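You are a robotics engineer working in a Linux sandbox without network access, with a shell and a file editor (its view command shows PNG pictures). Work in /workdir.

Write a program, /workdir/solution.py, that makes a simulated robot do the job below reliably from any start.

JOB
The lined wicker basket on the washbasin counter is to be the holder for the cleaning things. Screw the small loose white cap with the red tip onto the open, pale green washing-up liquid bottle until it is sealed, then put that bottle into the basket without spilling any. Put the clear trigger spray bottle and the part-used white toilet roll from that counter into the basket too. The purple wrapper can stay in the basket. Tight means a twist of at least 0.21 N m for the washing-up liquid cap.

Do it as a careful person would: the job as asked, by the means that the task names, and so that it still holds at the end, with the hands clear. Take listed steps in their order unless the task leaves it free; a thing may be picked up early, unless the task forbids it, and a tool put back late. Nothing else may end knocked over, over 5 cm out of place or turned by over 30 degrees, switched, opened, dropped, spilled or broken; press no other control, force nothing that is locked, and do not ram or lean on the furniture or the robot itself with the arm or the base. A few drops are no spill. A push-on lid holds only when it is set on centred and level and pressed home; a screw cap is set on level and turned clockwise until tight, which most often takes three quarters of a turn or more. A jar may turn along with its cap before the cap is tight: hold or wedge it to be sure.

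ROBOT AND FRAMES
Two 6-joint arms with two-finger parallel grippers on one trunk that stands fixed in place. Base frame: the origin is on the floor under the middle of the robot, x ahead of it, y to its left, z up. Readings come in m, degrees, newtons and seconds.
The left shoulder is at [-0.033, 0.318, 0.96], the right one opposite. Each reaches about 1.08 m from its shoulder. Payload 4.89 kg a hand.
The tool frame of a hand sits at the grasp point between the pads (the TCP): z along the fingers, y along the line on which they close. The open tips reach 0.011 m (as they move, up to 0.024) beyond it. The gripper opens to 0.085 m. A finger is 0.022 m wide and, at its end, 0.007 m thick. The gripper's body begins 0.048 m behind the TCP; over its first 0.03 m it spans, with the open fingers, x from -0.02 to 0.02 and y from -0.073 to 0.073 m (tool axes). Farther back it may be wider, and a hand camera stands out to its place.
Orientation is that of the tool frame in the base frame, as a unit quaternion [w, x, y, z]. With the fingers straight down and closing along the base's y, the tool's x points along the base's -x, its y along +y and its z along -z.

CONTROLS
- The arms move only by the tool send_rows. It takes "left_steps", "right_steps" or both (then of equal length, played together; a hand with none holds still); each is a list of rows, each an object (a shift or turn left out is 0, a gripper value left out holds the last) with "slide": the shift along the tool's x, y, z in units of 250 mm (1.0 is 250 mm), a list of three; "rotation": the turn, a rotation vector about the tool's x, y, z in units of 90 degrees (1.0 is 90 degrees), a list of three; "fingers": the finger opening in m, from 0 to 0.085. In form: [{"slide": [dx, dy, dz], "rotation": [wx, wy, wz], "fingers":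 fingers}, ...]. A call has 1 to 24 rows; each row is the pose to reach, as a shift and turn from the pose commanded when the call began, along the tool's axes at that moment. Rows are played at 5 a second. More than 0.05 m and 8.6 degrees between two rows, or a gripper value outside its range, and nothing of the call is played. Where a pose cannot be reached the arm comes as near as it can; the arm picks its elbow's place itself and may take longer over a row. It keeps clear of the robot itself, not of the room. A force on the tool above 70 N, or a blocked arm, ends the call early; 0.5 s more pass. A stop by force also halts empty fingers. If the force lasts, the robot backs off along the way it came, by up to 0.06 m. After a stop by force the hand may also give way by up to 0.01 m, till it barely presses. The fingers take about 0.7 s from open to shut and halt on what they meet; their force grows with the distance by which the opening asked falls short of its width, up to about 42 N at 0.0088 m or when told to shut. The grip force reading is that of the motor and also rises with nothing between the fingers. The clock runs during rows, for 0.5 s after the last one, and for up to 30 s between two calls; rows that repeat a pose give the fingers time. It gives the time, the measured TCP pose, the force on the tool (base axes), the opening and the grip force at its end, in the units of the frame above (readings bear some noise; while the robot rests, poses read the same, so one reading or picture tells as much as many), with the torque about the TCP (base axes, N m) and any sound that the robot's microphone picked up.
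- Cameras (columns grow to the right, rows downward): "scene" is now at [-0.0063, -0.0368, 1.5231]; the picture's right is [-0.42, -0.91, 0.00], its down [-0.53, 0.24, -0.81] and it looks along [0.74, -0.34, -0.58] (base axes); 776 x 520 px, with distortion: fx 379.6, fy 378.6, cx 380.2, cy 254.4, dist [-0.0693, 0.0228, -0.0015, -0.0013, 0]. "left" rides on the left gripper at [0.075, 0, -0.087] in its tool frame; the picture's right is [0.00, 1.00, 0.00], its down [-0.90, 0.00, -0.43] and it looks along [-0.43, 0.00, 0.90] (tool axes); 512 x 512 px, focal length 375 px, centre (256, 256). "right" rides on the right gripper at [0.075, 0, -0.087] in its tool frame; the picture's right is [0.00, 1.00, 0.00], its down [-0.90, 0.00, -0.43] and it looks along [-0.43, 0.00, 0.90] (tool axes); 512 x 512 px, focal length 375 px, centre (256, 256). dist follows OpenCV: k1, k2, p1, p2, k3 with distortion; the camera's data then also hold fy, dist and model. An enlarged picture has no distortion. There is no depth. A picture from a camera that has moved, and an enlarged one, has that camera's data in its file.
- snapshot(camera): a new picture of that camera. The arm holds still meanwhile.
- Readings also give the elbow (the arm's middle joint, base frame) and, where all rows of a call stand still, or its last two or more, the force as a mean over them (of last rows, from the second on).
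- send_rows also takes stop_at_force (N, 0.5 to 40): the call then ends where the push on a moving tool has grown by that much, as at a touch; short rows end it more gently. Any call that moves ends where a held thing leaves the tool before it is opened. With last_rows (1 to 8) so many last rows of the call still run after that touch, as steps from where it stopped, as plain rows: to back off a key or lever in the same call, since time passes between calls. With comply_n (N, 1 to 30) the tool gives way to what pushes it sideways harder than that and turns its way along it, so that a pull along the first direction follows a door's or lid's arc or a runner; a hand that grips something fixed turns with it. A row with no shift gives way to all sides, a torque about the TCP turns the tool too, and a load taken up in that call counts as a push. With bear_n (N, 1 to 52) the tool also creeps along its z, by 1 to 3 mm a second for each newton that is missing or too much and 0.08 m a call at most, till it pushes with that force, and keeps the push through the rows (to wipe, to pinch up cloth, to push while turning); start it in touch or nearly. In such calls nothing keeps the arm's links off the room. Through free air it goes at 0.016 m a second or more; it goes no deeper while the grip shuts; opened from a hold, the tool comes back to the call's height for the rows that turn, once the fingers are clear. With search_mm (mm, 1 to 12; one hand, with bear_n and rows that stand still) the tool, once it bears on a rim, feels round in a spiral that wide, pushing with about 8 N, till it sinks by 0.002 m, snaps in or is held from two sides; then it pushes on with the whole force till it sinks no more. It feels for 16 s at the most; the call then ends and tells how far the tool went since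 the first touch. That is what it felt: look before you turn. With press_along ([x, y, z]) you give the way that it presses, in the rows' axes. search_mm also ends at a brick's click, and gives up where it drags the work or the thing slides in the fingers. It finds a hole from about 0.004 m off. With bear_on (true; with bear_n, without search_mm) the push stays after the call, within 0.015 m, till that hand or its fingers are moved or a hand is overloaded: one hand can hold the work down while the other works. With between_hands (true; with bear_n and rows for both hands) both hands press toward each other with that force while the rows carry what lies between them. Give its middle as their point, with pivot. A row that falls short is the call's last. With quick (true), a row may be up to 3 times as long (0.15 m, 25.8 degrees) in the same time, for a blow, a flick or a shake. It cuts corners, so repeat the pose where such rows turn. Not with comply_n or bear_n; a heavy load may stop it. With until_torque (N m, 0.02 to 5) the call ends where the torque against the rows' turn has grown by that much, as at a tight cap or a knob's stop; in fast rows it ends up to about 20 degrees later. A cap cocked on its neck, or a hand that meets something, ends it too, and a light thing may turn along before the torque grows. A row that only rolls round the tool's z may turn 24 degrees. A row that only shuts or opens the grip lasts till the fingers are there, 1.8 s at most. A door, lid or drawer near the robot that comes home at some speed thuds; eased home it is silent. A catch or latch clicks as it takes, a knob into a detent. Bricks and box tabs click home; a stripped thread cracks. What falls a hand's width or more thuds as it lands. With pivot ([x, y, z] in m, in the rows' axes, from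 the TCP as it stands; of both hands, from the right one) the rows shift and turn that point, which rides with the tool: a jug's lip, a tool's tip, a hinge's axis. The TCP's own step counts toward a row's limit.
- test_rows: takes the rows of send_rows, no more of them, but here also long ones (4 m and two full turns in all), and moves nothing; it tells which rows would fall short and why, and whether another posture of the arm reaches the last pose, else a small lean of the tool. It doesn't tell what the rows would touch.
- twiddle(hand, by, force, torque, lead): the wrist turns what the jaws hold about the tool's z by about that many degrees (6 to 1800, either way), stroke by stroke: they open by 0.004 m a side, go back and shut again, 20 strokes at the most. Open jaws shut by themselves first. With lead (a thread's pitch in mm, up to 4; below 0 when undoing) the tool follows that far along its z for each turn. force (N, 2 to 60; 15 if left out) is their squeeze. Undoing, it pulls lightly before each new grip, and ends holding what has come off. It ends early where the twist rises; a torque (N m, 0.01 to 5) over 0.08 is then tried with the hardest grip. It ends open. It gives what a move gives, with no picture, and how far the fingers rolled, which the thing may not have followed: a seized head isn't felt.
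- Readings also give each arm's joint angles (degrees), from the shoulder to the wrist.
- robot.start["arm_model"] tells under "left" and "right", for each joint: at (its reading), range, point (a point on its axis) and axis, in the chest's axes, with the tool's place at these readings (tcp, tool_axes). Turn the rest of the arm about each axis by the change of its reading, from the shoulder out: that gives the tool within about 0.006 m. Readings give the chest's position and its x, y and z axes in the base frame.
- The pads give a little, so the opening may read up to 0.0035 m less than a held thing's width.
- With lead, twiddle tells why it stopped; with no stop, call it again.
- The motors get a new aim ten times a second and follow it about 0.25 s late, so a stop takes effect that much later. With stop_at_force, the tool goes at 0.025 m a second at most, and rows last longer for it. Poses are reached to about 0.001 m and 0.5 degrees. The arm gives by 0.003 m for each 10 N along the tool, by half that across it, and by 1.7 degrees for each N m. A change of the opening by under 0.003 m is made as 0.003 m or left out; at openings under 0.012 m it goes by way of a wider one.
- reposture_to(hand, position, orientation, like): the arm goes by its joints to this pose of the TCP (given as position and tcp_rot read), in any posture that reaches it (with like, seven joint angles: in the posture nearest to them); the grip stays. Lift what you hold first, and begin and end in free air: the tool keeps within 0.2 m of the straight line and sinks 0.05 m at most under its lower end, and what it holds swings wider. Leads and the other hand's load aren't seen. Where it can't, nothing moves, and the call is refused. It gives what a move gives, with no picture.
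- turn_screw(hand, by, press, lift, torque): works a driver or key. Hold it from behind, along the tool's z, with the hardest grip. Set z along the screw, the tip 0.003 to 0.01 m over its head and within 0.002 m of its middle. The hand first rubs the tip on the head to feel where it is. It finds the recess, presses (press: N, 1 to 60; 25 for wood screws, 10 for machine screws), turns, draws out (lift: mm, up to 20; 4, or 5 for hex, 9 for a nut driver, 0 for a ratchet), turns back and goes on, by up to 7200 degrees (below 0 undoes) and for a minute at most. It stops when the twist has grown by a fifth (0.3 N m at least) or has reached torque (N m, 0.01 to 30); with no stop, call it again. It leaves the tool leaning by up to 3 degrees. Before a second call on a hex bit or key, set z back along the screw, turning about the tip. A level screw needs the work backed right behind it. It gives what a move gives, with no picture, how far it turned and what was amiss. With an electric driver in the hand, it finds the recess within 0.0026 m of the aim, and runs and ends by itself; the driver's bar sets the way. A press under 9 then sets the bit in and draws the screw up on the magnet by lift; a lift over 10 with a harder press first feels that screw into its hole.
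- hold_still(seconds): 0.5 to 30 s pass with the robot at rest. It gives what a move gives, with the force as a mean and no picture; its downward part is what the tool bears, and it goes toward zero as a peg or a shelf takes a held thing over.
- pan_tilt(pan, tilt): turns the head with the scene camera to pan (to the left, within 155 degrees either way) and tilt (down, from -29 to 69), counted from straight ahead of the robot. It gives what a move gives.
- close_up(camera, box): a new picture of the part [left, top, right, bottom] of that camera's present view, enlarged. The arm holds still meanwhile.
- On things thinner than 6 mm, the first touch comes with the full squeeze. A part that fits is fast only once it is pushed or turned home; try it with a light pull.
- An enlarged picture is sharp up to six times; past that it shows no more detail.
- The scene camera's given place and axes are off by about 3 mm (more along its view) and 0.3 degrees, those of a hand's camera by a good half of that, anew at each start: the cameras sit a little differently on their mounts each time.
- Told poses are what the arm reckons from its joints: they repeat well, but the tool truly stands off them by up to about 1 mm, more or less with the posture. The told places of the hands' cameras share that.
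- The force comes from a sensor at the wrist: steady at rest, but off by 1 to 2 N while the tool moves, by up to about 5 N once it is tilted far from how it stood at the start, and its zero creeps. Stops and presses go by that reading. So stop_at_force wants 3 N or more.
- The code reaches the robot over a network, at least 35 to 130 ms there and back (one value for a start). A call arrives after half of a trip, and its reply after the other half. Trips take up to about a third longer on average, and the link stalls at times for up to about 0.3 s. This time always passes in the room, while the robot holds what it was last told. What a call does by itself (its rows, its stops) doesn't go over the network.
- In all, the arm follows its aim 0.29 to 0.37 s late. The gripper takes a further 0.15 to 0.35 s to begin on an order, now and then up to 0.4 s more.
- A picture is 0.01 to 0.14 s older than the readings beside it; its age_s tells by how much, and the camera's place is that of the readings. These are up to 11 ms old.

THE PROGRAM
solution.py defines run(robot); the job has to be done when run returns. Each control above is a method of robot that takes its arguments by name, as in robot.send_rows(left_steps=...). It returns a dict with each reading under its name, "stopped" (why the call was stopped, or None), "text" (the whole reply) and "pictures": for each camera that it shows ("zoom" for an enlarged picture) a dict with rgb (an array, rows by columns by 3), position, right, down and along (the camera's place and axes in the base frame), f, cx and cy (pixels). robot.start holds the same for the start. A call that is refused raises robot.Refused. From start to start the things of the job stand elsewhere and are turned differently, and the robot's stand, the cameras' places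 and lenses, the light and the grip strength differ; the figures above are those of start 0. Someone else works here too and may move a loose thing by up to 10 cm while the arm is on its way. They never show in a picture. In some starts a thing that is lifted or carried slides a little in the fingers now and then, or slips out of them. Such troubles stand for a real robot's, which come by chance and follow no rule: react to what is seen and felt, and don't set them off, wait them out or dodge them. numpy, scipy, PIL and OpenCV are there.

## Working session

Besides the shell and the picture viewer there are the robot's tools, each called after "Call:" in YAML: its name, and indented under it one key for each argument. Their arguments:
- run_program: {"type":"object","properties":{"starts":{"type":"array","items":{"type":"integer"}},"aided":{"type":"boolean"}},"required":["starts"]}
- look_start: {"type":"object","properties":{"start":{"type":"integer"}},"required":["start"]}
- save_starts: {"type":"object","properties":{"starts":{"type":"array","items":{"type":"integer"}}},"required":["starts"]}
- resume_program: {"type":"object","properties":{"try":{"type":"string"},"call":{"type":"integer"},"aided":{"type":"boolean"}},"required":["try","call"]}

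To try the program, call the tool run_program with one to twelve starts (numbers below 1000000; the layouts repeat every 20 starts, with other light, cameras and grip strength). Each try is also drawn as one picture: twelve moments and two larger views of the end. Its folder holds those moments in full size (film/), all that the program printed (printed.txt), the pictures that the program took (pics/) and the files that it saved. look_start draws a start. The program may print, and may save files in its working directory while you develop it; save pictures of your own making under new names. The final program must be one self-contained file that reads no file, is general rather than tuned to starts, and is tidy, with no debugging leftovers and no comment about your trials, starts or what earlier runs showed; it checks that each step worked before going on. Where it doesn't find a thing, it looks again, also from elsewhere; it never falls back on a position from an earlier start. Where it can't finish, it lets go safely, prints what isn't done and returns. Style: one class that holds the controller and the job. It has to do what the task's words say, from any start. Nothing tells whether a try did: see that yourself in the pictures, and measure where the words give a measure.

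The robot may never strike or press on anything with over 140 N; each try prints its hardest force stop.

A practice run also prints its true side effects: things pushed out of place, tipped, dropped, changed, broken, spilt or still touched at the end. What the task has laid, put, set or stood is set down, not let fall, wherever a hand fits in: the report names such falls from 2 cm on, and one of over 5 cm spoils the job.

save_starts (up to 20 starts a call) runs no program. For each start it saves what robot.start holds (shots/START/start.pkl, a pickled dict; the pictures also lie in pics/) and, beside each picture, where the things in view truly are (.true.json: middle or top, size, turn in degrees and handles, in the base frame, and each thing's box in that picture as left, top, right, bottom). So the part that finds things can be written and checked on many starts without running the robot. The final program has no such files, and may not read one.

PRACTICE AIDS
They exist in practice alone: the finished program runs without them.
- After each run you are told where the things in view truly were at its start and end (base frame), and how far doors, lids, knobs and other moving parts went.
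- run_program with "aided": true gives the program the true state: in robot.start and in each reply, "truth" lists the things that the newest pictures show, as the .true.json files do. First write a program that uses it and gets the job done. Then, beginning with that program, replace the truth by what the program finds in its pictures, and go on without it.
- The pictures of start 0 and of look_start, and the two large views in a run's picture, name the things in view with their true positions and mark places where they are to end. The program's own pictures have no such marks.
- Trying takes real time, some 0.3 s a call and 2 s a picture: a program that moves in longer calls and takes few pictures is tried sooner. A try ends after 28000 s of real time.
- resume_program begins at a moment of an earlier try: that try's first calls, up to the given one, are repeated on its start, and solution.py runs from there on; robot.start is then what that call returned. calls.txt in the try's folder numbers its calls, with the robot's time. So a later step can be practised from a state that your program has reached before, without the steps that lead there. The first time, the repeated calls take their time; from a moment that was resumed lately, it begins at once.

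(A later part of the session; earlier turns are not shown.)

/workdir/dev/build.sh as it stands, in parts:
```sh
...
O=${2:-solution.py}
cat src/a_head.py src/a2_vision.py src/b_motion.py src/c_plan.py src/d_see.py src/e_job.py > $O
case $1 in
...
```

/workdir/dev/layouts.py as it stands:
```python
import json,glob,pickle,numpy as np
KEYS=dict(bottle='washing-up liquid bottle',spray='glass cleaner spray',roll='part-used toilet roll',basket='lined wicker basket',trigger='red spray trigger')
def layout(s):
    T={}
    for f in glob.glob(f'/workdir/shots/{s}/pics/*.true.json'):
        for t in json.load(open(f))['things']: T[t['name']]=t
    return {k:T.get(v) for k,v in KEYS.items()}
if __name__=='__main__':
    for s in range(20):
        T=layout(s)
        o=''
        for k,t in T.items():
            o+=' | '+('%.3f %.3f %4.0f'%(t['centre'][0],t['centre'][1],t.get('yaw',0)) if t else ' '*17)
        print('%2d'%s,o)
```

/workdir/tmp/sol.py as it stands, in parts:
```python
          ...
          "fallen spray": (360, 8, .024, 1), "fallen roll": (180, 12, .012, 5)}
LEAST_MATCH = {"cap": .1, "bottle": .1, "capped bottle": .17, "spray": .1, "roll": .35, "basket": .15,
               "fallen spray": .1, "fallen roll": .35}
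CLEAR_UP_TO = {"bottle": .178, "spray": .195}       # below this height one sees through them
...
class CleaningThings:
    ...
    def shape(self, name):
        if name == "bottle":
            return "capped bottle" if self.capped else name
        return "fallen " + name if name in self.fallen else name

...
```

```bash
cd /workdir && cat src/d_see.py src/e_job.py
```

```text
    # ------------------------------------------------------------------ seeing

    def look(self):
        """A view from the right hand, less what the hand hides."""
        view = make_view(self.robot.snapshot(camera="right")["pictures"]["right"])
        (position, axes), balls = self.tool(), hand_balls(self.opening())
        return screened(view, np.column_stack([balls[:, :3] @ axes.T + position, balls[:, 3].clip(0.006) + 0.002]))

    def behind(self, views, names):
        """The views less what some things hide."""
        for name in names:
            points = self.surface(name, self.places[name], 0.005, CLEAR_UP_TO.get(name, 0))
            balls = np.column_stack([points, np.full(len(points), 0.005)])
            views = [screened(view, balls, "red" in MARKS[self.shape(name)]) for view in views]
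        return views

    def in_basket(self, points):
        basket = self.places["basket"]
        return (np.abs((points - basket[:3]) @ spin(basket[3]))[..., :2] < (0.1, 0.08)).all(-1)

    def stowed(self, name):
        return name in STOWAGE and {name, "basket"} <= set(self.places) and self.in_basket(self.places[name][:3])

    def make_out(self, views):
        """Finds the things that stand on the counter or in the basket; tells which are missing."""
        spots, missing, self.fallen = SPOTS.copy(), [], []
        for name in ("basket", "roll", "bottle", "spray", "cap"):
            if name == "bottle" and self.capped and not self.run_down:
                self.capped = find(views, "capped bottle", spots)[0] > LEAST_MATCH["capped bottle"]
            if name == "cap" and self.capped:
                break
            match, place = find(views, self.shape(name), spots)
            self.note(name, match, place)  # DEV
            if match < LEAST_MATCH[self.shape(name)]:
                missing.append(name)
                continue
            self.places[name] = place
            views = self.behind(views, [name])
            if name == "basket":
                place[3] = wrap(place[3], 180)
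                spots[self.in_basket(spots), 2] += BASKET_FLOOR
        return missing

    def make_out_fallen(self, views, names):
        """Looks for things that may have toppled; tells which are still missing."""
        missing = list(names)
        for name in names:
            self.fallen.append(name)
            match, place = find_fallen(self.behind(views, set(self.places) - set(missing)), self.shape(name))
            self.note(name, match, place)  # DEV
            if match > LEAST_MATCH[self.shape(name)]:
                self.places[name] = place
                missing.remove(name)
        return missing

    def survey(self):
        """Looks at the counter from several sides, and from more if something is missing."""
        views = []
        for poses in VIEWPOINTS:
            for pose in poses:
                self.travel(np.array(pose, float))
                views.append(self.look())
            missing = self.make_out(views)
            if not missing:
                break
        missing = [name for name in missing if not self.stowed(name)]
        if self.run_down and "basket" not in missing:
            missing = self.make_out_fallen(views, missing)
        if missing:
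            raise RuntimeError(f"the {' and the '.join(missing)} cannot be seen")

    def confirm(self, name):
        """Checks from close by that a thing still stands where it was seen; tells by how much that was off.
        A poor close view yields to two surveys that agree."""
        before = self.places[name]
        views = self.behind([self.look()], set(self.places) - {name, *(self.held or ())[:1]})
        match, place = best_fit(views, self.shape(name), [before], 0.008, 33)
        self.note(name, match, place)  # DEV
        if match > LEAST_MATCH[self.shape(name)]:
            self.places[name] = (before + place) / 2
        elif not any(np.linalg.norm(before[:3] - doubted) < 0.005 for doubted in self.doubted):
            self.doubted.append(before[:3].copy())
            raise RuntimeError(f"the {name} is no longer where it was")
        return np.r_[self.places[name][:3] - before[:3], 0, 0]

    def hanging(self):
        """The place of the held thing, if it has not slid in the fingers."""
        (name, grasp), pose = self.held, self.pose()
        place, turn = self.places[name], pose[3] - grasp[3]
        return np.r_[pose[:3] + spin(turn) @ (place[:3] - grasp[:3]), place[3] + turn, place[4]]

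    def sag(self):
        """How much lower the held thing is seen than it should hang.  Too little shows of the cap to tell."""
        if self.held[0] == "cap":
            return 0
        place = self.hanging()
        guesses = [place - drop * UP for drop in np.arange(-0.01, 0.04, 0.002)]
        return place[2] - best_fit([self.look()], self.shape(self.held[0]), guesses, 0, 1)[1][2]

    # ------------------------------------------------------------------ handling

    def take(self, name, grasp):
        """Takes hold of a thing where it stands."""
        shape = self.shape(name)
        self.grip(OPEN[shape])
        self.travel(backed(grasp, STAND_OFF))
        grasp = grasp + self.confirm(name)
        self.move(backed(grasp, STAND_OFF - 0.005))
        if self.feel(grasp, 5):
            self.move(backed(grasp, STAND_OFF))
            raise RuntimeError(f"the fingers met something on their way onto the {name}")
        if not (self.grip(SHUT[shape]) and -0.01 < self.opening() - WIDTH[shape] < 0.005):
            self.grip(OPEN[shape])
            self.move(backed(grasp, STAND_OFF))
            raise RuntimeError(f"the fingers missed the {name}")
        self.held, self.trail = (name, self.pose()), []
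        print("  took", name, self.state["time"], self.state["right_grip_width"], self.state["right_grasp_force"], self.state["right_ft_force"])  # DEV

    def lift(self):
        """Raises what the hand has just taken straight up, gently at first, and sees that it keeps its seat.
        A thing that was taken anew for that reason is allowed a little more."""
        (name, grasp), seat = self.held, self.sag()
        top = self.above(grasp, self.balls(), self.obstacles(name))
        for goal, step, allowed in ((grasp + LIFT * UP, 0.008, SLIP), (top, 0.018, 1.5 * SLIP)):
            self.move(goal, step)
            self.check_held()
            if self.sag() - seat > allowed * (1 + self.slid.count(name) / 2):
                self.slid.append(name)
                raise RuntimeError(f"the {name} has slid down in the fingers")

    def check_held(self):
        if not self.gripping():
            raise RuntimeError(f"the {self.held[0]} has slipped out of the fingers")

    def let_go(self, away):
        """Notes where the held thing stands, opens the fingers and goes away; pinches there to feel that it stayed."""
        name, pose = self.held[0], self.pose()
        self.places[name][[0, 1, 3]] = self.hanging()[[0, 1, 3]]
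        self.held = None
        opening = OPEN[self.shape(name)] if name in self.fallen else RELEASE
        for wider in (0, 0.006, 0.012):
            self.grip(min(opening + wider, 0.085))
            self.move(away, 0.008)
            if not self.grip(0):
                break
            print("NOTE came along", name, self.state["right_grip_width"])  # DEV
            self.feel(pose, 3)
        self.grip(RELEASE)

    def set_down(self):
        """Lowers what the hand holds until it stands, and leaves it there.  A hand that is high up stays there."""
        height = self.held[1][2]
        if self.gripping():
            self.feel(self.pose() + (height - SLIP - self.pose()[2]) * UP, 3, 0.002)
        self.let_go(backed(self.pose(), max(0, height + STAND_OFF + SLIP - self.pose()[2])))

    def put_back(self):
        """Carries what the hand holds back the way it came."""
        while self.trail and self.gripping():
            self.move(self.trail.pop(), 0.018)
        self.set_down()

    def slide(self, name, grasp, way):
        """Moves a thing just above the counter along a way."""
        self.take(name, grasp)
        for corner in way + (self.held[1] - grasp):
            self.move(corner, 0.008)
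            self.check_held()
        self.set_down()

    def stand_up(self):
        """Stands a fallen thing on its foot again, or first stows another to make room for that."""
        spare, name, poses, spot = max(map(self.righting, self.fallen), key=lambda plan: plan[0])
        others = [other for other in STOWAGE if other not in self.fallen and not self.stowed(other)]
        if spare < -TIGHT and others:
            return self.stow(others[0])
        if spare < -SNUG:
            raise RuntimeError(f"the hand has no room at the fallen {name}")
        self.take(name, poses[0])
        for pose in poses[1:] + (self.held[1] - poses[0]) * (1, 1, 0, 0, 0):
            self.trail.append(self.pose())
            if self.feel(pose, 8):
                raise RuntimeError(f"the {name} was held up as it rose")
            self.check_held()
        self.places[name], self.held = spot, (name, poses[-1])
        self.set_down()

    def make_room(self, name, ready):
        """Slides a thing to where ready() holds; or else first one that is in the way of that."""
        def plans(least):
            yield self.rearrangement(name, ready, least)
            for other in ("spray", "roll", "bottle"):
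                if other != name and not self.stowed(other):
                    place = self.places.pop(other)
                    in_the_way = opens_up(least + 0.002)
                    self.places[other] = place
                    if in_the_way:
                        yield self.rearrangement(other, lambda: spares_cap() and opens_up(least + 0.002), least)

        def opens_up(least):
            return ready() or self.rearrangement(name, ready, least)

        def spares_cap():
            return self.capped or name == "cap" or self.cap_grasp() is not None

        plan = next(filter(None, itertools.chain(plans(0.006), plans(0.0025))), None)
        if plan is None:
            raise RuntimeError(f"the hand has no room at the {name}")
        self.slide(*plan)

    # ------------------------------------------------------------------ the job

    def tap(self, aim):
        """Lowers the cap until it lands and raises it a little.  Tells how low it got and what then hung on it,
        in units that make each grow by one when the cap gets past the rim and the thread catches."""
        self.play([aim + (self.pose()[2] - aim[2]) * UP])
        if not self.feel(aim - (NECK_TOP - CAP_SET + SLIP) * UP, 3, 0.002):
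            self.move(aim + 0.04 * UP)
            raise RuntimeError("the cap met nothing where the neck should be")
        self.check_held()
        landing = self.pose()
        self.play([landing + 0.005 * UP])
        force = self.call("hold_still", seconds=1)["right_ft_force"][2]
        print("   tap", (1000 * (landing - aim)[:3]).round(1), force)  # DEV
        return -np.array([landing[2] / (NECK_TOP - CAP_SET), force / BOTTLE_WEIGHT])

    def seat_cap(self, over):
        """Feels the rim of the neck with the cap, then taps in a spiral until the thread catches.
        A tap that is unlike those on the rim, but not clearly so, is repeated."""
        rim = [self.tap(over + 0.0075 * np.r_[spin(over[3])[:, 0], 0, 0]) for _ in range(3)]
        for n in range(100):
            aim = over + 0.00075 * np.sqrt(n) * np.r_[spin(137.5 * n)[:, 0], 0, 0]
            usual = np.median(rim[-3:], 0)
            for _ in range(4):
                rim.append(self.tap(aim))
                depth, weight = rim[-1] - usual
                if weight > 0.5 and depth + weight > 1.1:
                    print("  taps", n, len(rim), (rim[-1] - usual).round(2), "spread", np.ptp(rim[:-1], axis=0).round(2))  # DEV
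                    return
                if depth + weight < 0.55:
                    break
            else:
                print("  taps unclear", n, (rim[-4:] - usual).round(2).tolist())  # DEV
                if np.mean(rim[-4:] - usual, 0)[1] > 0.7:
                    return
        self.move(self.pose() + 0.04 * UP)
        raise RuntimeError("the cap did not go onto the neck")

    def set_cap_on(self, heading):
        """Takes the cap from the counter and sets it on the neck; the fingers stay shut on it."""
        self.take("cap", self.cap_grasp())
        self.lift()
        over = np.r_[self.places["bottle"][:2], self.held[1][2] + NECK_TOP, heading, 0]
        self.travel(over + 0.055 * UP)
        self.check_held()
        over += self.confirm("bottle")
        self.move(over + SLIP * UP)
        self.seat_cap(over)
        self.feel(self.pose() - SLIP * UP, 3, 0.002)
        self.places["bottle"][:2] = self.pose()[:2]
        del self.places["cap"]
        self.capped, self.held = True, None

    def bear(self, press, turns=(0, 0, 0), **options):
        """Presses on the cap and turns it clockwise through the given angles; tells what stopped that."""
        pose = self.pose()
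        return self.play([np.r_[pose[:3], pose[3] - turn, 0] for turn in turns], bear_n=press, **options)

    def screw_down(self, first, last):
        """Turns the cap in strokes between two headings until it begins to bite or the bottle to walk.
        The press on the cap keeps the bottle from turning along."""
        start = self.places["bottle"].copy()
        for turned in range(0, 480, first - last):
            self.grip(REGRIP)
            foot = max(CAP_SET - 0.003 * turned / 360, CAP_HOME)
            self.move(hold_pose("cap", self.places["bottle"] + foot * UP, first, 0))
            on_cap = self.grip(0) and abs(self.opening() - WIDTH["cap"]) < 0.004
            if not on_cap:
                break
            self.bear(16)
            bites = self.bear(16, np.arange(5, first - last + 1, 5), until_torque=0.09)
            print("  stroke", round(turned + first - self.pose()[3]), self.pose().round(4), bool(bites), self.state["right_grasp_force"])  # DEV
            self.bear(1, (0,) * 5)
            self.places["bottle"][:2] = self.pose()[:2]
            if bites or np.linalg.norm(self.places["bottle"] - start) > 0.006:
                break
        self.grip(OPEN["capped bottle"])
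        self.move(backed(self.pose(), STAND_OFF))
        if not on_cap:
            raise RuntimeError("the cap is not between the fingers")
        self.run_down = True

    def screw_on(self):
        """Sets the cap on and runs it down, or first makes the room that this needs."""
        if not self.capped and self.cap_grasp() is None:
            return self.make_room("cap", lambda: self.cap_grasp() is not None)
        arc = self.screwing_arc()
        print("  arc", arc)  # DEV
        if arc is None:
            return self.make_room("bottle", lambda: self.screwing_arc(0.01))
        if not self.capped:
            self.set_cap_on(arc[0])
        else:
            self.grip(REGRIP)
            self.travel(hold_pose("cap", self.places["bottle"] + (CAP_SET + STAND_OFF) * UP, arc[0], 0))
            self.confirm("bottle")
        self.screw_down(*arc)

    def twists(self):
        """What each wrist feels about the upright through the meeting place."""
        return np.array([self.state[hand + "_moment"][2] + np.cross(self.tool(hand)[0] - MEETING[:3],
                         self.state[hand + "_ft_force"])[2] for hand in ("right", "left")])

    def twist_stroke(self, stroke, zero):
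        """Turns the cap by small steps and takes it anew at the first; tells whether it got tight."""
        for pose in stroke[1:]:
            self.play([pose] * 2)
            twist = (self.twists() - zero) * (1, -1)
            print("   twist", twist.round(3), self.pose()[3].round(1), self.state["right_ft_force"], self.state["left_grip_width"])  # DEV
            tight = self.gripping() and twist.mean() > TWIST and twist.min() > 0.75 * TWIST
            if tight:
                break
        self.grip(REGRIP)
        self.move(stroke[0])
        self.grip(0)
        print("  regrip", self.state["right_grip_width"], self.state["left_grip_width"], self.state["right_ft_force"], self.state["left_ft_force"])  # DEV
        return tight

    def tighten(self):
        """Gives the body of the bottle to the left hand and twists the cap tight with the right."""
        stroke, body = self.last_stroke(self.held[1]), MEETING + (0, 0, 0.075, 0, 90)
        self.travel(stroke[0])
        self.check_held()
        self.move(backed(body, 0.1), hand="left")
        if self.feel(backed(body, 0.004), 5, hand="left"):
            raise RuntimeError("the left hand met something on its way round the bottle")
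        zero = np.mean([self.call("hold_still", seconds=0.5) and self.twists() for _ in range(3)], 0)
        print("  zero", zero, self.state["right_ft_force"], self.state["left_ft_force"], self.pose(), self.pose("left"))  # DEV
        if not self.grip(0.041, "left"):
            self.run_down = False
            raise RuntimeError("the bottle has not come along with its cap")
        print("  left", self.state["left_grip_width"], self.state["left_grasp_force"], self.twists() - zero, self.state["right_ft_force"], self.state["left_ft_force"])  # DEV
        self.sealed = any(self.twist_stroke(stroke, zero) for _ in range(10))
        self.park()
        if not self.sealed:
            raise RuntimeError("the cap does not get tight")

    def park(self):
        """Takes the left hand off the bottle, if it is there, and out of the way."""
        if self.pose("left")[4] > 80:
            self.grip(0.085, "left")
            self.move(backed(self.pose("left"), 0.1), hand="left")
        if np.linalg.norm(self.pose("left")[:3] - PARKED[:3]) > 0.01:
            self.move(PARKED, hand="left")

    def stow(self, name):
        """Takes a thing and sets it down in its berth; the bottle gets its last twist on the way."""
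        grasp = self.stow_grasp(name)
        print("  grasp", name, grasp)  # DEV
        if grasp is None:
            return self.make_room(
                name, lambda: len(self.grasps(name, (10, 30))[0]) and self.stow_grasp(name) is not None)
        self.take(name, grasp)
        self.lift()
        print("  lifted", (self.pose() - self.held[1])[2].round(3), self.state["right_grip_width"], self.state["right_grasp_force"], self.state["right_ft_force"])  # DEV
        if name == "bottle" and not self.sealed:
            self.tighten()
        goal, room = self.delivery(name, self.held[1], self.berths(name), self.obstacles(name))
        print("  goal", round(room, 4), goal)  # DEV
        if room < -0.002:
            raise RuntimeError(f"the hand has no room in the basket for the {name}")
        self.travel(goal + OVER_RIM * UP)
        self.check_held()
        self.feel(goal - SLIP * UP, 5)
        print("  down", self.pose() - goal, self.state["right_ft_force"], self.state["right_grip_width"])  # DEV
        if self.gripping() and self.pose()[2] > goal[2] + 3.5 * SLIP:
            self.move(goal + OVER_RIM * UP, 0.012)
            raise RuntimeError(f"the {name} was held up on its way into the basket")
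        self.let_go(self.pose() + (STAND_OFF + SLIP) * UP)

    def undone(self):
        steps = [] if self.sealed else ["the cap is not screwed tight"]
        return steps + [f"the {name} is not in the basket" for name in STOWAGE if not self.stowed(name)]

    def run(self):
        """Looks, does the next step that is due, and looks again; after a trouble it first frees the hand."""
        troubles = 0
        for round_ in range(40):
            try:
                self.park()
                if self.held:
                    self.put_back()
                if troubles > 8 or round_ > 24:
                    break
                self.survey()
                if not self.undone():
                    break
                if self.fallen:
                    self.stand_up()
                elif not self.run_down:
                    self.screw_on()
                else:
                    self.stow(next(name for name in STOWAGE if not (self.sealed and self.stowed(name))))
            except (RuntimeError, self.robot.Refused) as trouble:
                print("Trouble:", trouble)
                print("Trouble at", self.state["time"], self.pose().round(3))  # DEV
                troubles += 1
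        print("Not done: " + "; ".join(self.undone()) if self.undone() else "Done.")


def run(robot):
    CleaningThings(robot).run()
```

```bash
cd /workdir && cat src/z_dev.py | head -80; ls runs | tail -40
```

```text
import pickle, time
np.set_printoptions(precision=4, suppress=True, linewidth=200)
WATCH = 0
DROP = []
PRESET = {}
KEYS = dict(bottle='liquid bottle', spray='glass cleaner', roll='part-used', basket='wicker')


class Dev(CleaningThings):
    def __init__(self, robot):
        super().__init__(robot)
        self.log, self.true, self.tag = [], {}, None
        self.aided = bool(robot.start.get('truth'))
        outer, self.raw = self, robot

        class Proxy:
            def __getattr__(_, k):
                return getattr(robot, k)

            def close_up(_, camera, box):
                return _.keep(robot.close_up(camera=camera, box=box), 'zoom')

            def snapshot(_, camera):
                return _.keep(robot.snapshot(camera=camera), camera)

            def keep(_, r, camera):
                outer.learn(r.get('truth') or [])
                outer.log.append(dict(tag=outer.tag, pic=r['pictures'][camera], truth=r.get('truth'), true=dict(outer.true),
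                                      tool=outer.tool(), pose=outer.pose(), opening=outer.opening(), places={k: v.copy() for k, v in outer.places.items()},
                                      held=outer.held, capped=outer.capped, time=outer.state['time']))
                return r
        self.robot = Proxy()
        self.__dict__.update(PRESET)

    def call(self, control, **a):
        r = super().call(control, **a)
        for line in r['text'].split('\n'):
            if 'leant' in line or 'sound' in line or 'heard' in line or 'thud' in line or 'crack' in line or 'short' in line: print('NOTE', line, r['time'], self.pose().round(3))
        print('     .', control, r['time'], self.pose().round(4), r['right_ft_force'], r['right_moment'], r['right_grip_width'], r['right_grasp_force'], (r['stopped'] or '')[:70])
        if WATCH and self.held and self.capped and self.aided and 'left_steps' in a or WATCH and self.sealed and self.held:
            T = self.raw.snapshot(camera='scene')['truth']
            print('     basket', [t['centre'] for t in T if 'wicker' in t['name']], self.pose('left').round(3))
        if WATCH and (r['time'] > WATCH): raise SystemExit
        return r

    def learn(self, T):
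        for k, v in KEYS.items():
            for t in T:
                if v in t['name'] and 'foot_top_z' in t:
                    new = np.array([*t['centre'][:2], t['foot_top_z'][0], wrap(t['yaw'], 180) if k == 'basket' else t['yaw'], 0], float)
                    if t['tilt'] > 8: print('  TILT', k, t['tilt'], t['centre'], self.state['time'])
                    self.true[k] = new
                    break

    def note(self, name, match, place):
        t = self.true.get(name)
        e = '' if t is None else ' err %.1f %.1f y%.0f' % (*(1000 * (place - t)[:2]), wrap(place[3] - t[3], SEARCH[self.shape(name)][0]))
        print('   %s %s m%.2f %s%s' % ('NOTE' if place[4] else self.tag, name, match, place.round(3), e))

    def lift(self):
        name = self.held[0]
        if name in DROP:
            DROP.remove(name)
            top = self.above(self.held[1], self.balls(), self.obstacles(name))
            rng = np.random.default_rng()
            goal = self.held[1] + (top - self.held[1]) * rng.uniform(.7, 1)
            self.move(goal, .018)
            for _ in range(20):
                lean = goal + (0, 0, 0, 0, rng.choice((-1, 1)) * rng.uniform(2, 9))
                if self.clearance(lean, self.balls(), self.obstacles(name))[0] > .003:
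                    self.move(lean)
                    break
            self.grip(.05)
            self.call('hold_still', seconds=2)
            self.grip(0)
            print('NOTE dropped', name, (self.pose() - self.held[1]).round(2), self.state['time'])
            raise RuntimeError('dropped')
        super().lift()
037_start4589
037_start4610
037_start4631
038_start4631
039_start338
039_start369
039_start4400
039_start4463
039_start4526
039_start4577
039_start4610
039_start4631
040_start7112
040_start7133
040_start7154
040_start7175
040_start7196
040_start7217
040_start7238
040_start7259
040_start7281
040_start7306
040_start7329
040_start7351
041_start7281
042_start7281
043_start7259
044_start7259
045_start8000
045_start8003
045_start8004
045_start8005
045_start8007
045_start8008
046_start8005
047_start8005
048_start8005
049_start7259
050_start7259
051_start7281
```

```bash
cd /workdir && sed -n 80,140p src/z_dev.py; grep -h "bottle m" runs/03[3-9]*/full.txt runs/03[3-9]*/printed.txt runs/04[1-9]*/full.txt 2>/dev/null | awk '{print $1, $3}' | sort | uniq -c | awk '{print $2,$3,$1}' | sort | awk '{a[$1]=a[$1]" "$2"x"$3} END{for(k in a) print k, a[k]}'
```

```text
        super().lift()

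    def sag(self):
        if self.held[0] == 'cap': return 0
        self.tag = 'sag:' + self.held[0]
        seen = super().sag()
        T = [t for t in self.log[-1]['truth'] or [] if KEYS.get(self.held[0], 'liquid cap') in t['name'] and 'foot_top_z' in t]
        true = self.hanging()[2] - T[0]['foot_top_z'][0] if T else None
        self.log[-1].update(sag=true, hanging=self.hanging())
        print('   sag', self.held[0], round(seen, 4), true and round(true, 4))
        return true if ORACLE and true is not None else 0 if ORACLE else seen

    def survey(self):
        self.tag = 'survey%d' % len(self.log)
        try:
            super().survey()
        except RuntimeError as e:
            if not (self.aided and ORACLE): raise
            print('VISION', e)
        if self.aided and ORACLE:
            for k, t in self.true.items():
                if k not in self.places or np.linalg.norm((self.places[k] - t)[:2]) > .008 or abs(wrap(self.places[k][3] - t[3], SEARCH[self.shape(k)][0])) > 25:
                    print('OVERRIDE', k)
                    self.places[k] = t.copy()

    def confirm(self, name):
        self.tag = 'confirm:' + name
        before = self.places[name].copy()
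        try:
            shift = super().confirm(name)
        except RuntimeError as e:
            if not (self.aided and ORACLE) or np.linalg.norm((self.true.get(name, before) - before)[:2]) > .01: raise
            print('VISION', e)
            return np.zeros(5)
        if self.aided and ORACLE and name in self.true and np.linalg.norm((self.true[name] - self.places[name])[:2]) > .005:
            print('OVERRIDE', name, self.true[name] - before)
            self.places[name] = before
            if np.linalg.norm((self.true[name] - before)[:2]) > .01: raise RuntimeError('moved')
            return np.zeros(5)
        return shift


def run(robot):
    import builtins, io
    out, real = open('full.txt', 'w'), builtins.print
    def both(*a, **k):
        real(*a, **k, file=out)
        if str(a[0]).strip().startswith(('NOTE', 'Trouble:', 'OVERRIDE', 'VISION', 'Done', 'Not done', 'righting')): real(*a, **k)
    globals()['print'] = both
    job = Dev(robot)
    try:
        job.run()
    except SystemExit:
        pass
    finally:
        out.close()
        pickle.dump(job.log, open('log.pkl', 'wb'))
survey97  m0.10x1 m0.11x1
survey88  m0.09x2
survey79  m0.09x1 m0.11x1 m0.39x1
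survey21  m0.28x1 m0.30x1 m0.34x2 m0.51x1
survey12  m0.41x1 m0.43x1
survey101  m0.43x1 m0.45x1
survey89  m0.39x1 m0.41x1 m0.43x1
survey7  m0.34x1 m0.35x1 m0.36x1 m0.37x1 m0.38x1 m0.39x3 m0.40x3 m0.41x1 m0.42x4 m0.44x1
survey40  m0.42x1 m0.45x2 m0.47x1
survey31  m0.10x1 m0.13x1
survey22  m0.30x1 m0.31x1 m0.32x1 m0.33x2 m0.35x3 m0.36x1 m0.38x1 m0.39x3 m0.40x1 m0.41x2 m0.42x7 m0.43x4 m0.44x2 m0.46x2 m0.47x3
confirm:bottle  m0.12x2 m0.13x5 m0.14x3 m0.15x8 m0.16x5 m0.17x1 m0.18x4 m0.19x3 m0.20x1 m0.21x2 m0.22x3 m0.23x2 m0.24x5 m0.25x1 m0.27x2 m0.28x6 m0.29x2 m0.30x2 m0.31x2 m0.32x2 m0.33x1 m0.34x3 m0.35x1 m0.36x3 m0.37x1 m0.38x1 m0.39x3 m0.40x4 m0.41x1 m0.42x1 m0.43x4 m0.44x7 m0.45x2 m0.47x3 m0.48x2 m0.49x2 m0.50x3 m0.51x4 m0.53x2 m0.54x4 m0.55x1 m0.56x2 m0.58x1 m0.59x1 m0.60x1 m0.62x1
survey8  m0.37x1 m0.38x1 m0.39x1 m0.40x2 m0.41x3 m0.42x1 m0.44x1 m0.45x3 m0.46x1 m0.48x2 m0.53x1 m0.54x1
survey50  m0.31x1 m0.43x1 m0.46x1 m0.49x3 m0.51x1 m0.56x1
survey41  m0.09x1 m0.11x1 m0.35x1 m0.45x1
survey32  m0.45x1
survey14  m0.29x1 m0.30x2 m0.33x2 m0.34x3 m0.35x2 m0.38x2 m0.39x1 m0.44x1
survey60  m0.43x2
survey51  m0.10x1 m0.11x1 m0.41x1 m0.49x1
survey33  m0.28x1 m0.29x1 m0.40x1 m0.41x1 m0.43x1
survey24  m0.41x1 m0.42x1
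survey15  m0.10x1 m0.11x1 m0.38x1 m0.41x1 m0.42x4 m0.43x2 m0.44x3 m0.45x1 m0.46x2 m0.47x1 m0.48x1 m0.49x1 m0.51x1 m0.54x1 m0.56x1
survey131  m0.10x1 m0.15x1
survey113  m0.41x1 m0.43x1
survey70  m0.09x1 m0.10x1
survey61  m0.09x1 m0.11x1
survey52  m0.45x1
survey43  m0.28x1 m0.41x1 m0.42x2 m0.45x1 m0.46x1 m0.47x1 m0.48x2 m0.51x1 m0.52x1 m0.53x1 m0.55x1
survey25  m0.43x1
survey16  m0.42x2 m0.43x1 m0.45x1
survey80  m0.40x1 m0.41x1 m0.46x2
survey71  m0.10x1 m0.15x1 m0.39x1 m0.40x1 m0.45x2
survey62  m0.41x1 m0.42x1 m0.45x3
survey53  m0.35x1 m0.40x1 m0.41x1 m0.42x1 m0.43x1 m0.45x2
survey44  m0.28x1 m0.32x1 m0.39x1 m0.41x2 m0.42x2
survey35  m0.34x1 m0.39x1 m0.41x1
survey72  m0.40x1 m0.41x1 m0.43x1
survey36  m0.29x1 m0.30x1 m0.32x1 m0.34x1 m0.36x1 m0.37x1 m0.38x1 m0.41x2 m0.43x2 m0.45x3 m0.47x2 m0.48x2 m0.50x2 m0.51x2 m0.52x1 m0.54x1
survey27  m0.50x1
survey18  m0.05x1 m0.07x1 m0.13x2 m0.14x1 m0.16x1 m0.43x1 m0.49x1 m0.57x1
survey125  m0.43x1 m0.44x1
survey107  m0.10x1 m0.15x1
NOTE  m0.21x1 m0.32x1 m0.33x2 m0.36x1 m0.37x1 m0.38x2 m0.53x1 m0.54x1 m0.55x5 m0.56x4 m0.57x2
survey82  m0.06x1 m0.07x1
survey73  m0.06x1 m0.07x1 m0.38x1
survey64  m0.05x1 m0.07x1
survey55  m0.06x1 m0.07x1 m0.46x1
survey46  m0.05x1 m0.07x1 m0.46x1
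survey37  m0.06x1 m0.07x1
survey28  m0.05x1 m0.07x3 m0.08x1 m0.09x1 m0.12x1 m0.14x1 m0.40x1 m0.45x1 m0.46x1
survey0  m0.11x2 m0.29x2 m0.30x1 m0.31x12 m0.32x6 m0.33x3 m0.34x9 m0.35x4 m0.37x1 m0.39x2 m0.40x1 m0.41x2 m0.42x2 m0.43x3 m0.44x1 m0.48x3
survey83  m0.05x1 m0.06x1 m0.10x1 m0.14x1
survey74  m0.05x1 m0.06x1
survey65  m0.05x1 m0.07x1 m0.35x1 m0.39x1 m0.42x1 m0.44x1
survey56  m0.04x1 m0.06x1
survey47  m0.05x1 m0.06x1 m0.10x1 m0.13x1 m0.37x1 m0.46x1
survey38  m0.05x1 m0.06x1 m0.43x1
survey29  m0.27x1 m0.30x2 m0.31x3 m0.32x1 m0.33x2 m0.34x1 m0.35x3 m0.36x2 m0.37x1 m0.38x2 m0.39x2 m0.40x5 m0.41x2 m0.42x1 m0.43x1 m0.44x1 m0.46x1 m0.47x5 m0.48x1 m0.49x1 m0.51x2
survey84  m0.39x1 m0.40x1 m0.41x1 m0.43x1
survey57  m0.49x1 m0.53x1
survey48  m0.42x1 m0.43x1 m0.45x1
survey39  m0.39x1
survey119  m0.11x1 m0.15x1
survey58  m0.48x1
survey95  m0.10x1 m0.14x1
survey77  m0.42x1 m0.43x1
survey59  m0.10x1 m0.15x1 m0.35x1
survey10  m0.34x1
survey96  m0.43x2
survey11  m0.36x1 m0.38x1 m0.39x1 m0.40x2 m0.44x2 m0.47x1 m0.51x1 m0.52x1
```

```bash
cd /workdir && for f in runs/03[3-9]*/full.txt runs/04[1-9]*/full.txt; do awk '/confirm:bottle/{m=$3} /took bottle/{print m, $4}' $f; done 2>/dev/null | awk '$2>0.021{print $1}' | sort | uniq -c | head -12
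```

```text
      1 m0.15
      1 m0.29
      1 m0.30
      1 m0.33
      1 m0.34
      1 m0.36
      1 m0.37
      2 m0.39
      4 m0.40
      1 m0.41
      1 m0.42
      4 m0.43
```

```bash
cd /workdir && cp -r src tmp/src_ctx7 && python - <<'E'
import sys
sys.path.insert(0,'dev'); from sub import sub
sub('src/a2_vision.py', [('''"capped bottle": .17, "spray": .1, "roll": .35, "basket": .15,
               "fallen spray": .1, "fallen roll": .35}''','''"capped bottle": .23, "spray": .1, "roll": .35, "basket": .15,
               "fallen bottle": .17, "fallen spray": .1, "fallen roll": .35}''')])
sub('src/d_see.py', [('''            if match > LEAST_MATCH[self.shape(name)]:
                self.places[name] = place
                missing.remove(name)''','''            if match > LEAST_MATCH["fallen " + name]:
                self.places[name] = place
                missing.remove(name)''')])
E
sh dev/build.sh dev tmp/sol.py; sh dev/build.sh real; python -m pyflakes solution.py 2>&1 | head; awk 'length>120{print FILENAME": "FNR": "length}' solution.py; grep -n "DEV\|note(" solution.py; wc -l solution.py; head -30 dev/fake.py
```

```text
python3.13: No module named pyflakes
1170 solution.py
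"""kinematic stand-in for the robot, to try the planning offline"""
import sys,time,numpy as np
sys.path.insert(0,'/workdir/dev'); sys.path.insert(0,'/workdir/tmp')
import sol as S
from layouts import layout
np.set_printoptions(precision=3,suppress=True,linewidth=160)
class J(S.CleaningThings):
    def __init__(s,places):
        class R:
            start={'right_grip_width':.085,'right_grasp_force':0,'right_ft_force':0,'time':0}
            class Refused(Exception): pass
        super().__init__(R); s.places=places; s.p=np.array([0.3965,-0.396,1.28,0,0.]); s.log=[]
    def pose(s,hand='right'): return s.p.copy()
    def move(s,g,step=0,hand='right'):
        if hand=='right': s.p=np.array(g,float)
    def park(s): pass
    def play(s,poses,**k): s.p=np.array(poses[-1])
    def confirm(s,n): return np.zeros(5)
    def feel(s,g,f,step=0):
        s.p=np.array(g,float)
        if s.held and s.held[0]=='cap': s.p[2]+=.005; return True
        if s.held: s.p[2]+=S.SLIP if f==3 else S.SLIP; return True
        return False
    def tap(s,p):
        s.p=p+.003*S.UP; s.w=getattr(s,'w',0)+2; return np.ones(2)*s.w
    def lift(s):
        super().lift(); s.log[-1]+=' up%.0f'%(100*(s.p-s.held[1])[2])
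    def note(s,*a): pass
    def sag(s): return 0
    def gripping(s,hand='right'): return True
```

```bash
cd /workdir && tail -25 dev/fake.py; nproc; (time timeout 500 python dev/fake.py 0 3 9 14) 2>&1 | tail -20
```

```text
        s.state['right_grip_width']=o; return False
    def take(s,name,grasp):
        hold=s.shape(name)
        s.grip(S.OPEN[hold]); s.travel(S.backed(grasp,S.STAND_OFF)); s.p=grasp.copy(); s.grip(S.WIDTH[hold]); s.held=name,grasp.copy(); s.trail=[]
        s.log.append('%s h%d l%d r%.0f'%(hold[:8],grasp[3],grasp[4],1000*s.grasp_room(name,grasp[None],s.obstacles(name))[0]))
    def let_go(s,away):
        n=s.held[0]; p=s.p.copy(); super().let_go(away); s.log[-1]+='>h%d r%.0f'%(s.p[3],1000*s.clearance(p,s.balls(),s.obstacles(n))[0])
        if s.stowed(n): s.places[n][2]=S.COUNTER+.011
        else: s.log[-1]+=' at %s'%s.places[n][:2]
    def survey(s):
        for p in S.VIEWPOINTS[0]: s.travel(np.array(p,float))
    def screw_down(s,a,b):
        s.log.append('arc %d..%d'%(a,b)); s.run_down=True; s.grip(.04); s.p=S.backed(s.p,.05)
    def tighten(s):
        stroke=s.last_stroke(s.held[1])
        s.travel(stroke[0]); s.sealed=True; s.log[-1]+=' m%d%s'%(stroke[0,3],'' if S.arm_balls(stroke)[2].all() else '!')
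def places_of(n):
    T=layout(n); P={k:np.array([*t['centre'][:2],S.COUNTER,t['yaw'],0],float) for k,t in T.items() if k!='trigger'}
    P['basket'][3]=S.wrap(P['basket'][3],180); P['cap']=np.array([.62,-.48,S.COUNTER,0,0]); return P
def trial(P,tag):
    j=J(P); t=time.time(); out=[]
    S.print=lambda *a,**k: out.append(' '.join(map(str,a))) if 'Trouble:' in str(a[0]) else None
    j.run(); print(tag,'%.0fs'%(time.time()-t),'OK' if not j.undone() else 'FAIL',' | '.join(j.log[:9]),set(out) or '',flush=True)
if __name__=='__main__':
    for n in map(int,sys.argv[1:]): trial(places_of(n),n)
2
0 10s OK cap h-10 l0 r16 up22 | arc 50..-40 | capped b h20 l20 r22 up23 m105>h-20 r15 | spray h5 l30 r25 up23>h8 r25 | roll h40 l5 r16 up23>h-5 r5 
3 8s OK cap h-10 l0 r16 up22 | arc 50..-40 | capped b h-50 l30 r18 up23 m35>h65 r25 | spray h-8 l40 r25 up23>h3 r25 | roll h0 l5 r25 up23>h-9 r5 
9 14s OK spray h14 l0 r25>h14 r25 at [ 0.75 -0.45] | bottle h-30 l20 r9>h-30 r13 at [ 0.825 -0.375] | cap h-40 l0 r8 up22 | arc 50..0 | capped b h-60 l40 r18 up23 m58>h93 r6 | spray h14 l30 r25 up23>h0 r25 | roll h0 l5 r25 up23>h-3 r5 
14 11s OK bottle h-20 l20 r15>h-20 r13 at [ 0.825 -0.36 ] | cap h-40 l0 r17 up22 | arc 50..-40 | capped b h-60 l30 r17 up23 m-20>h35 r17 | spray h-65 l30 r25 up21>h8 r25 | roll h0 l5 r22 up23>h-4 r5 

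real	0m43.314s
user	0m42.613s
sys	0m0.388s
```

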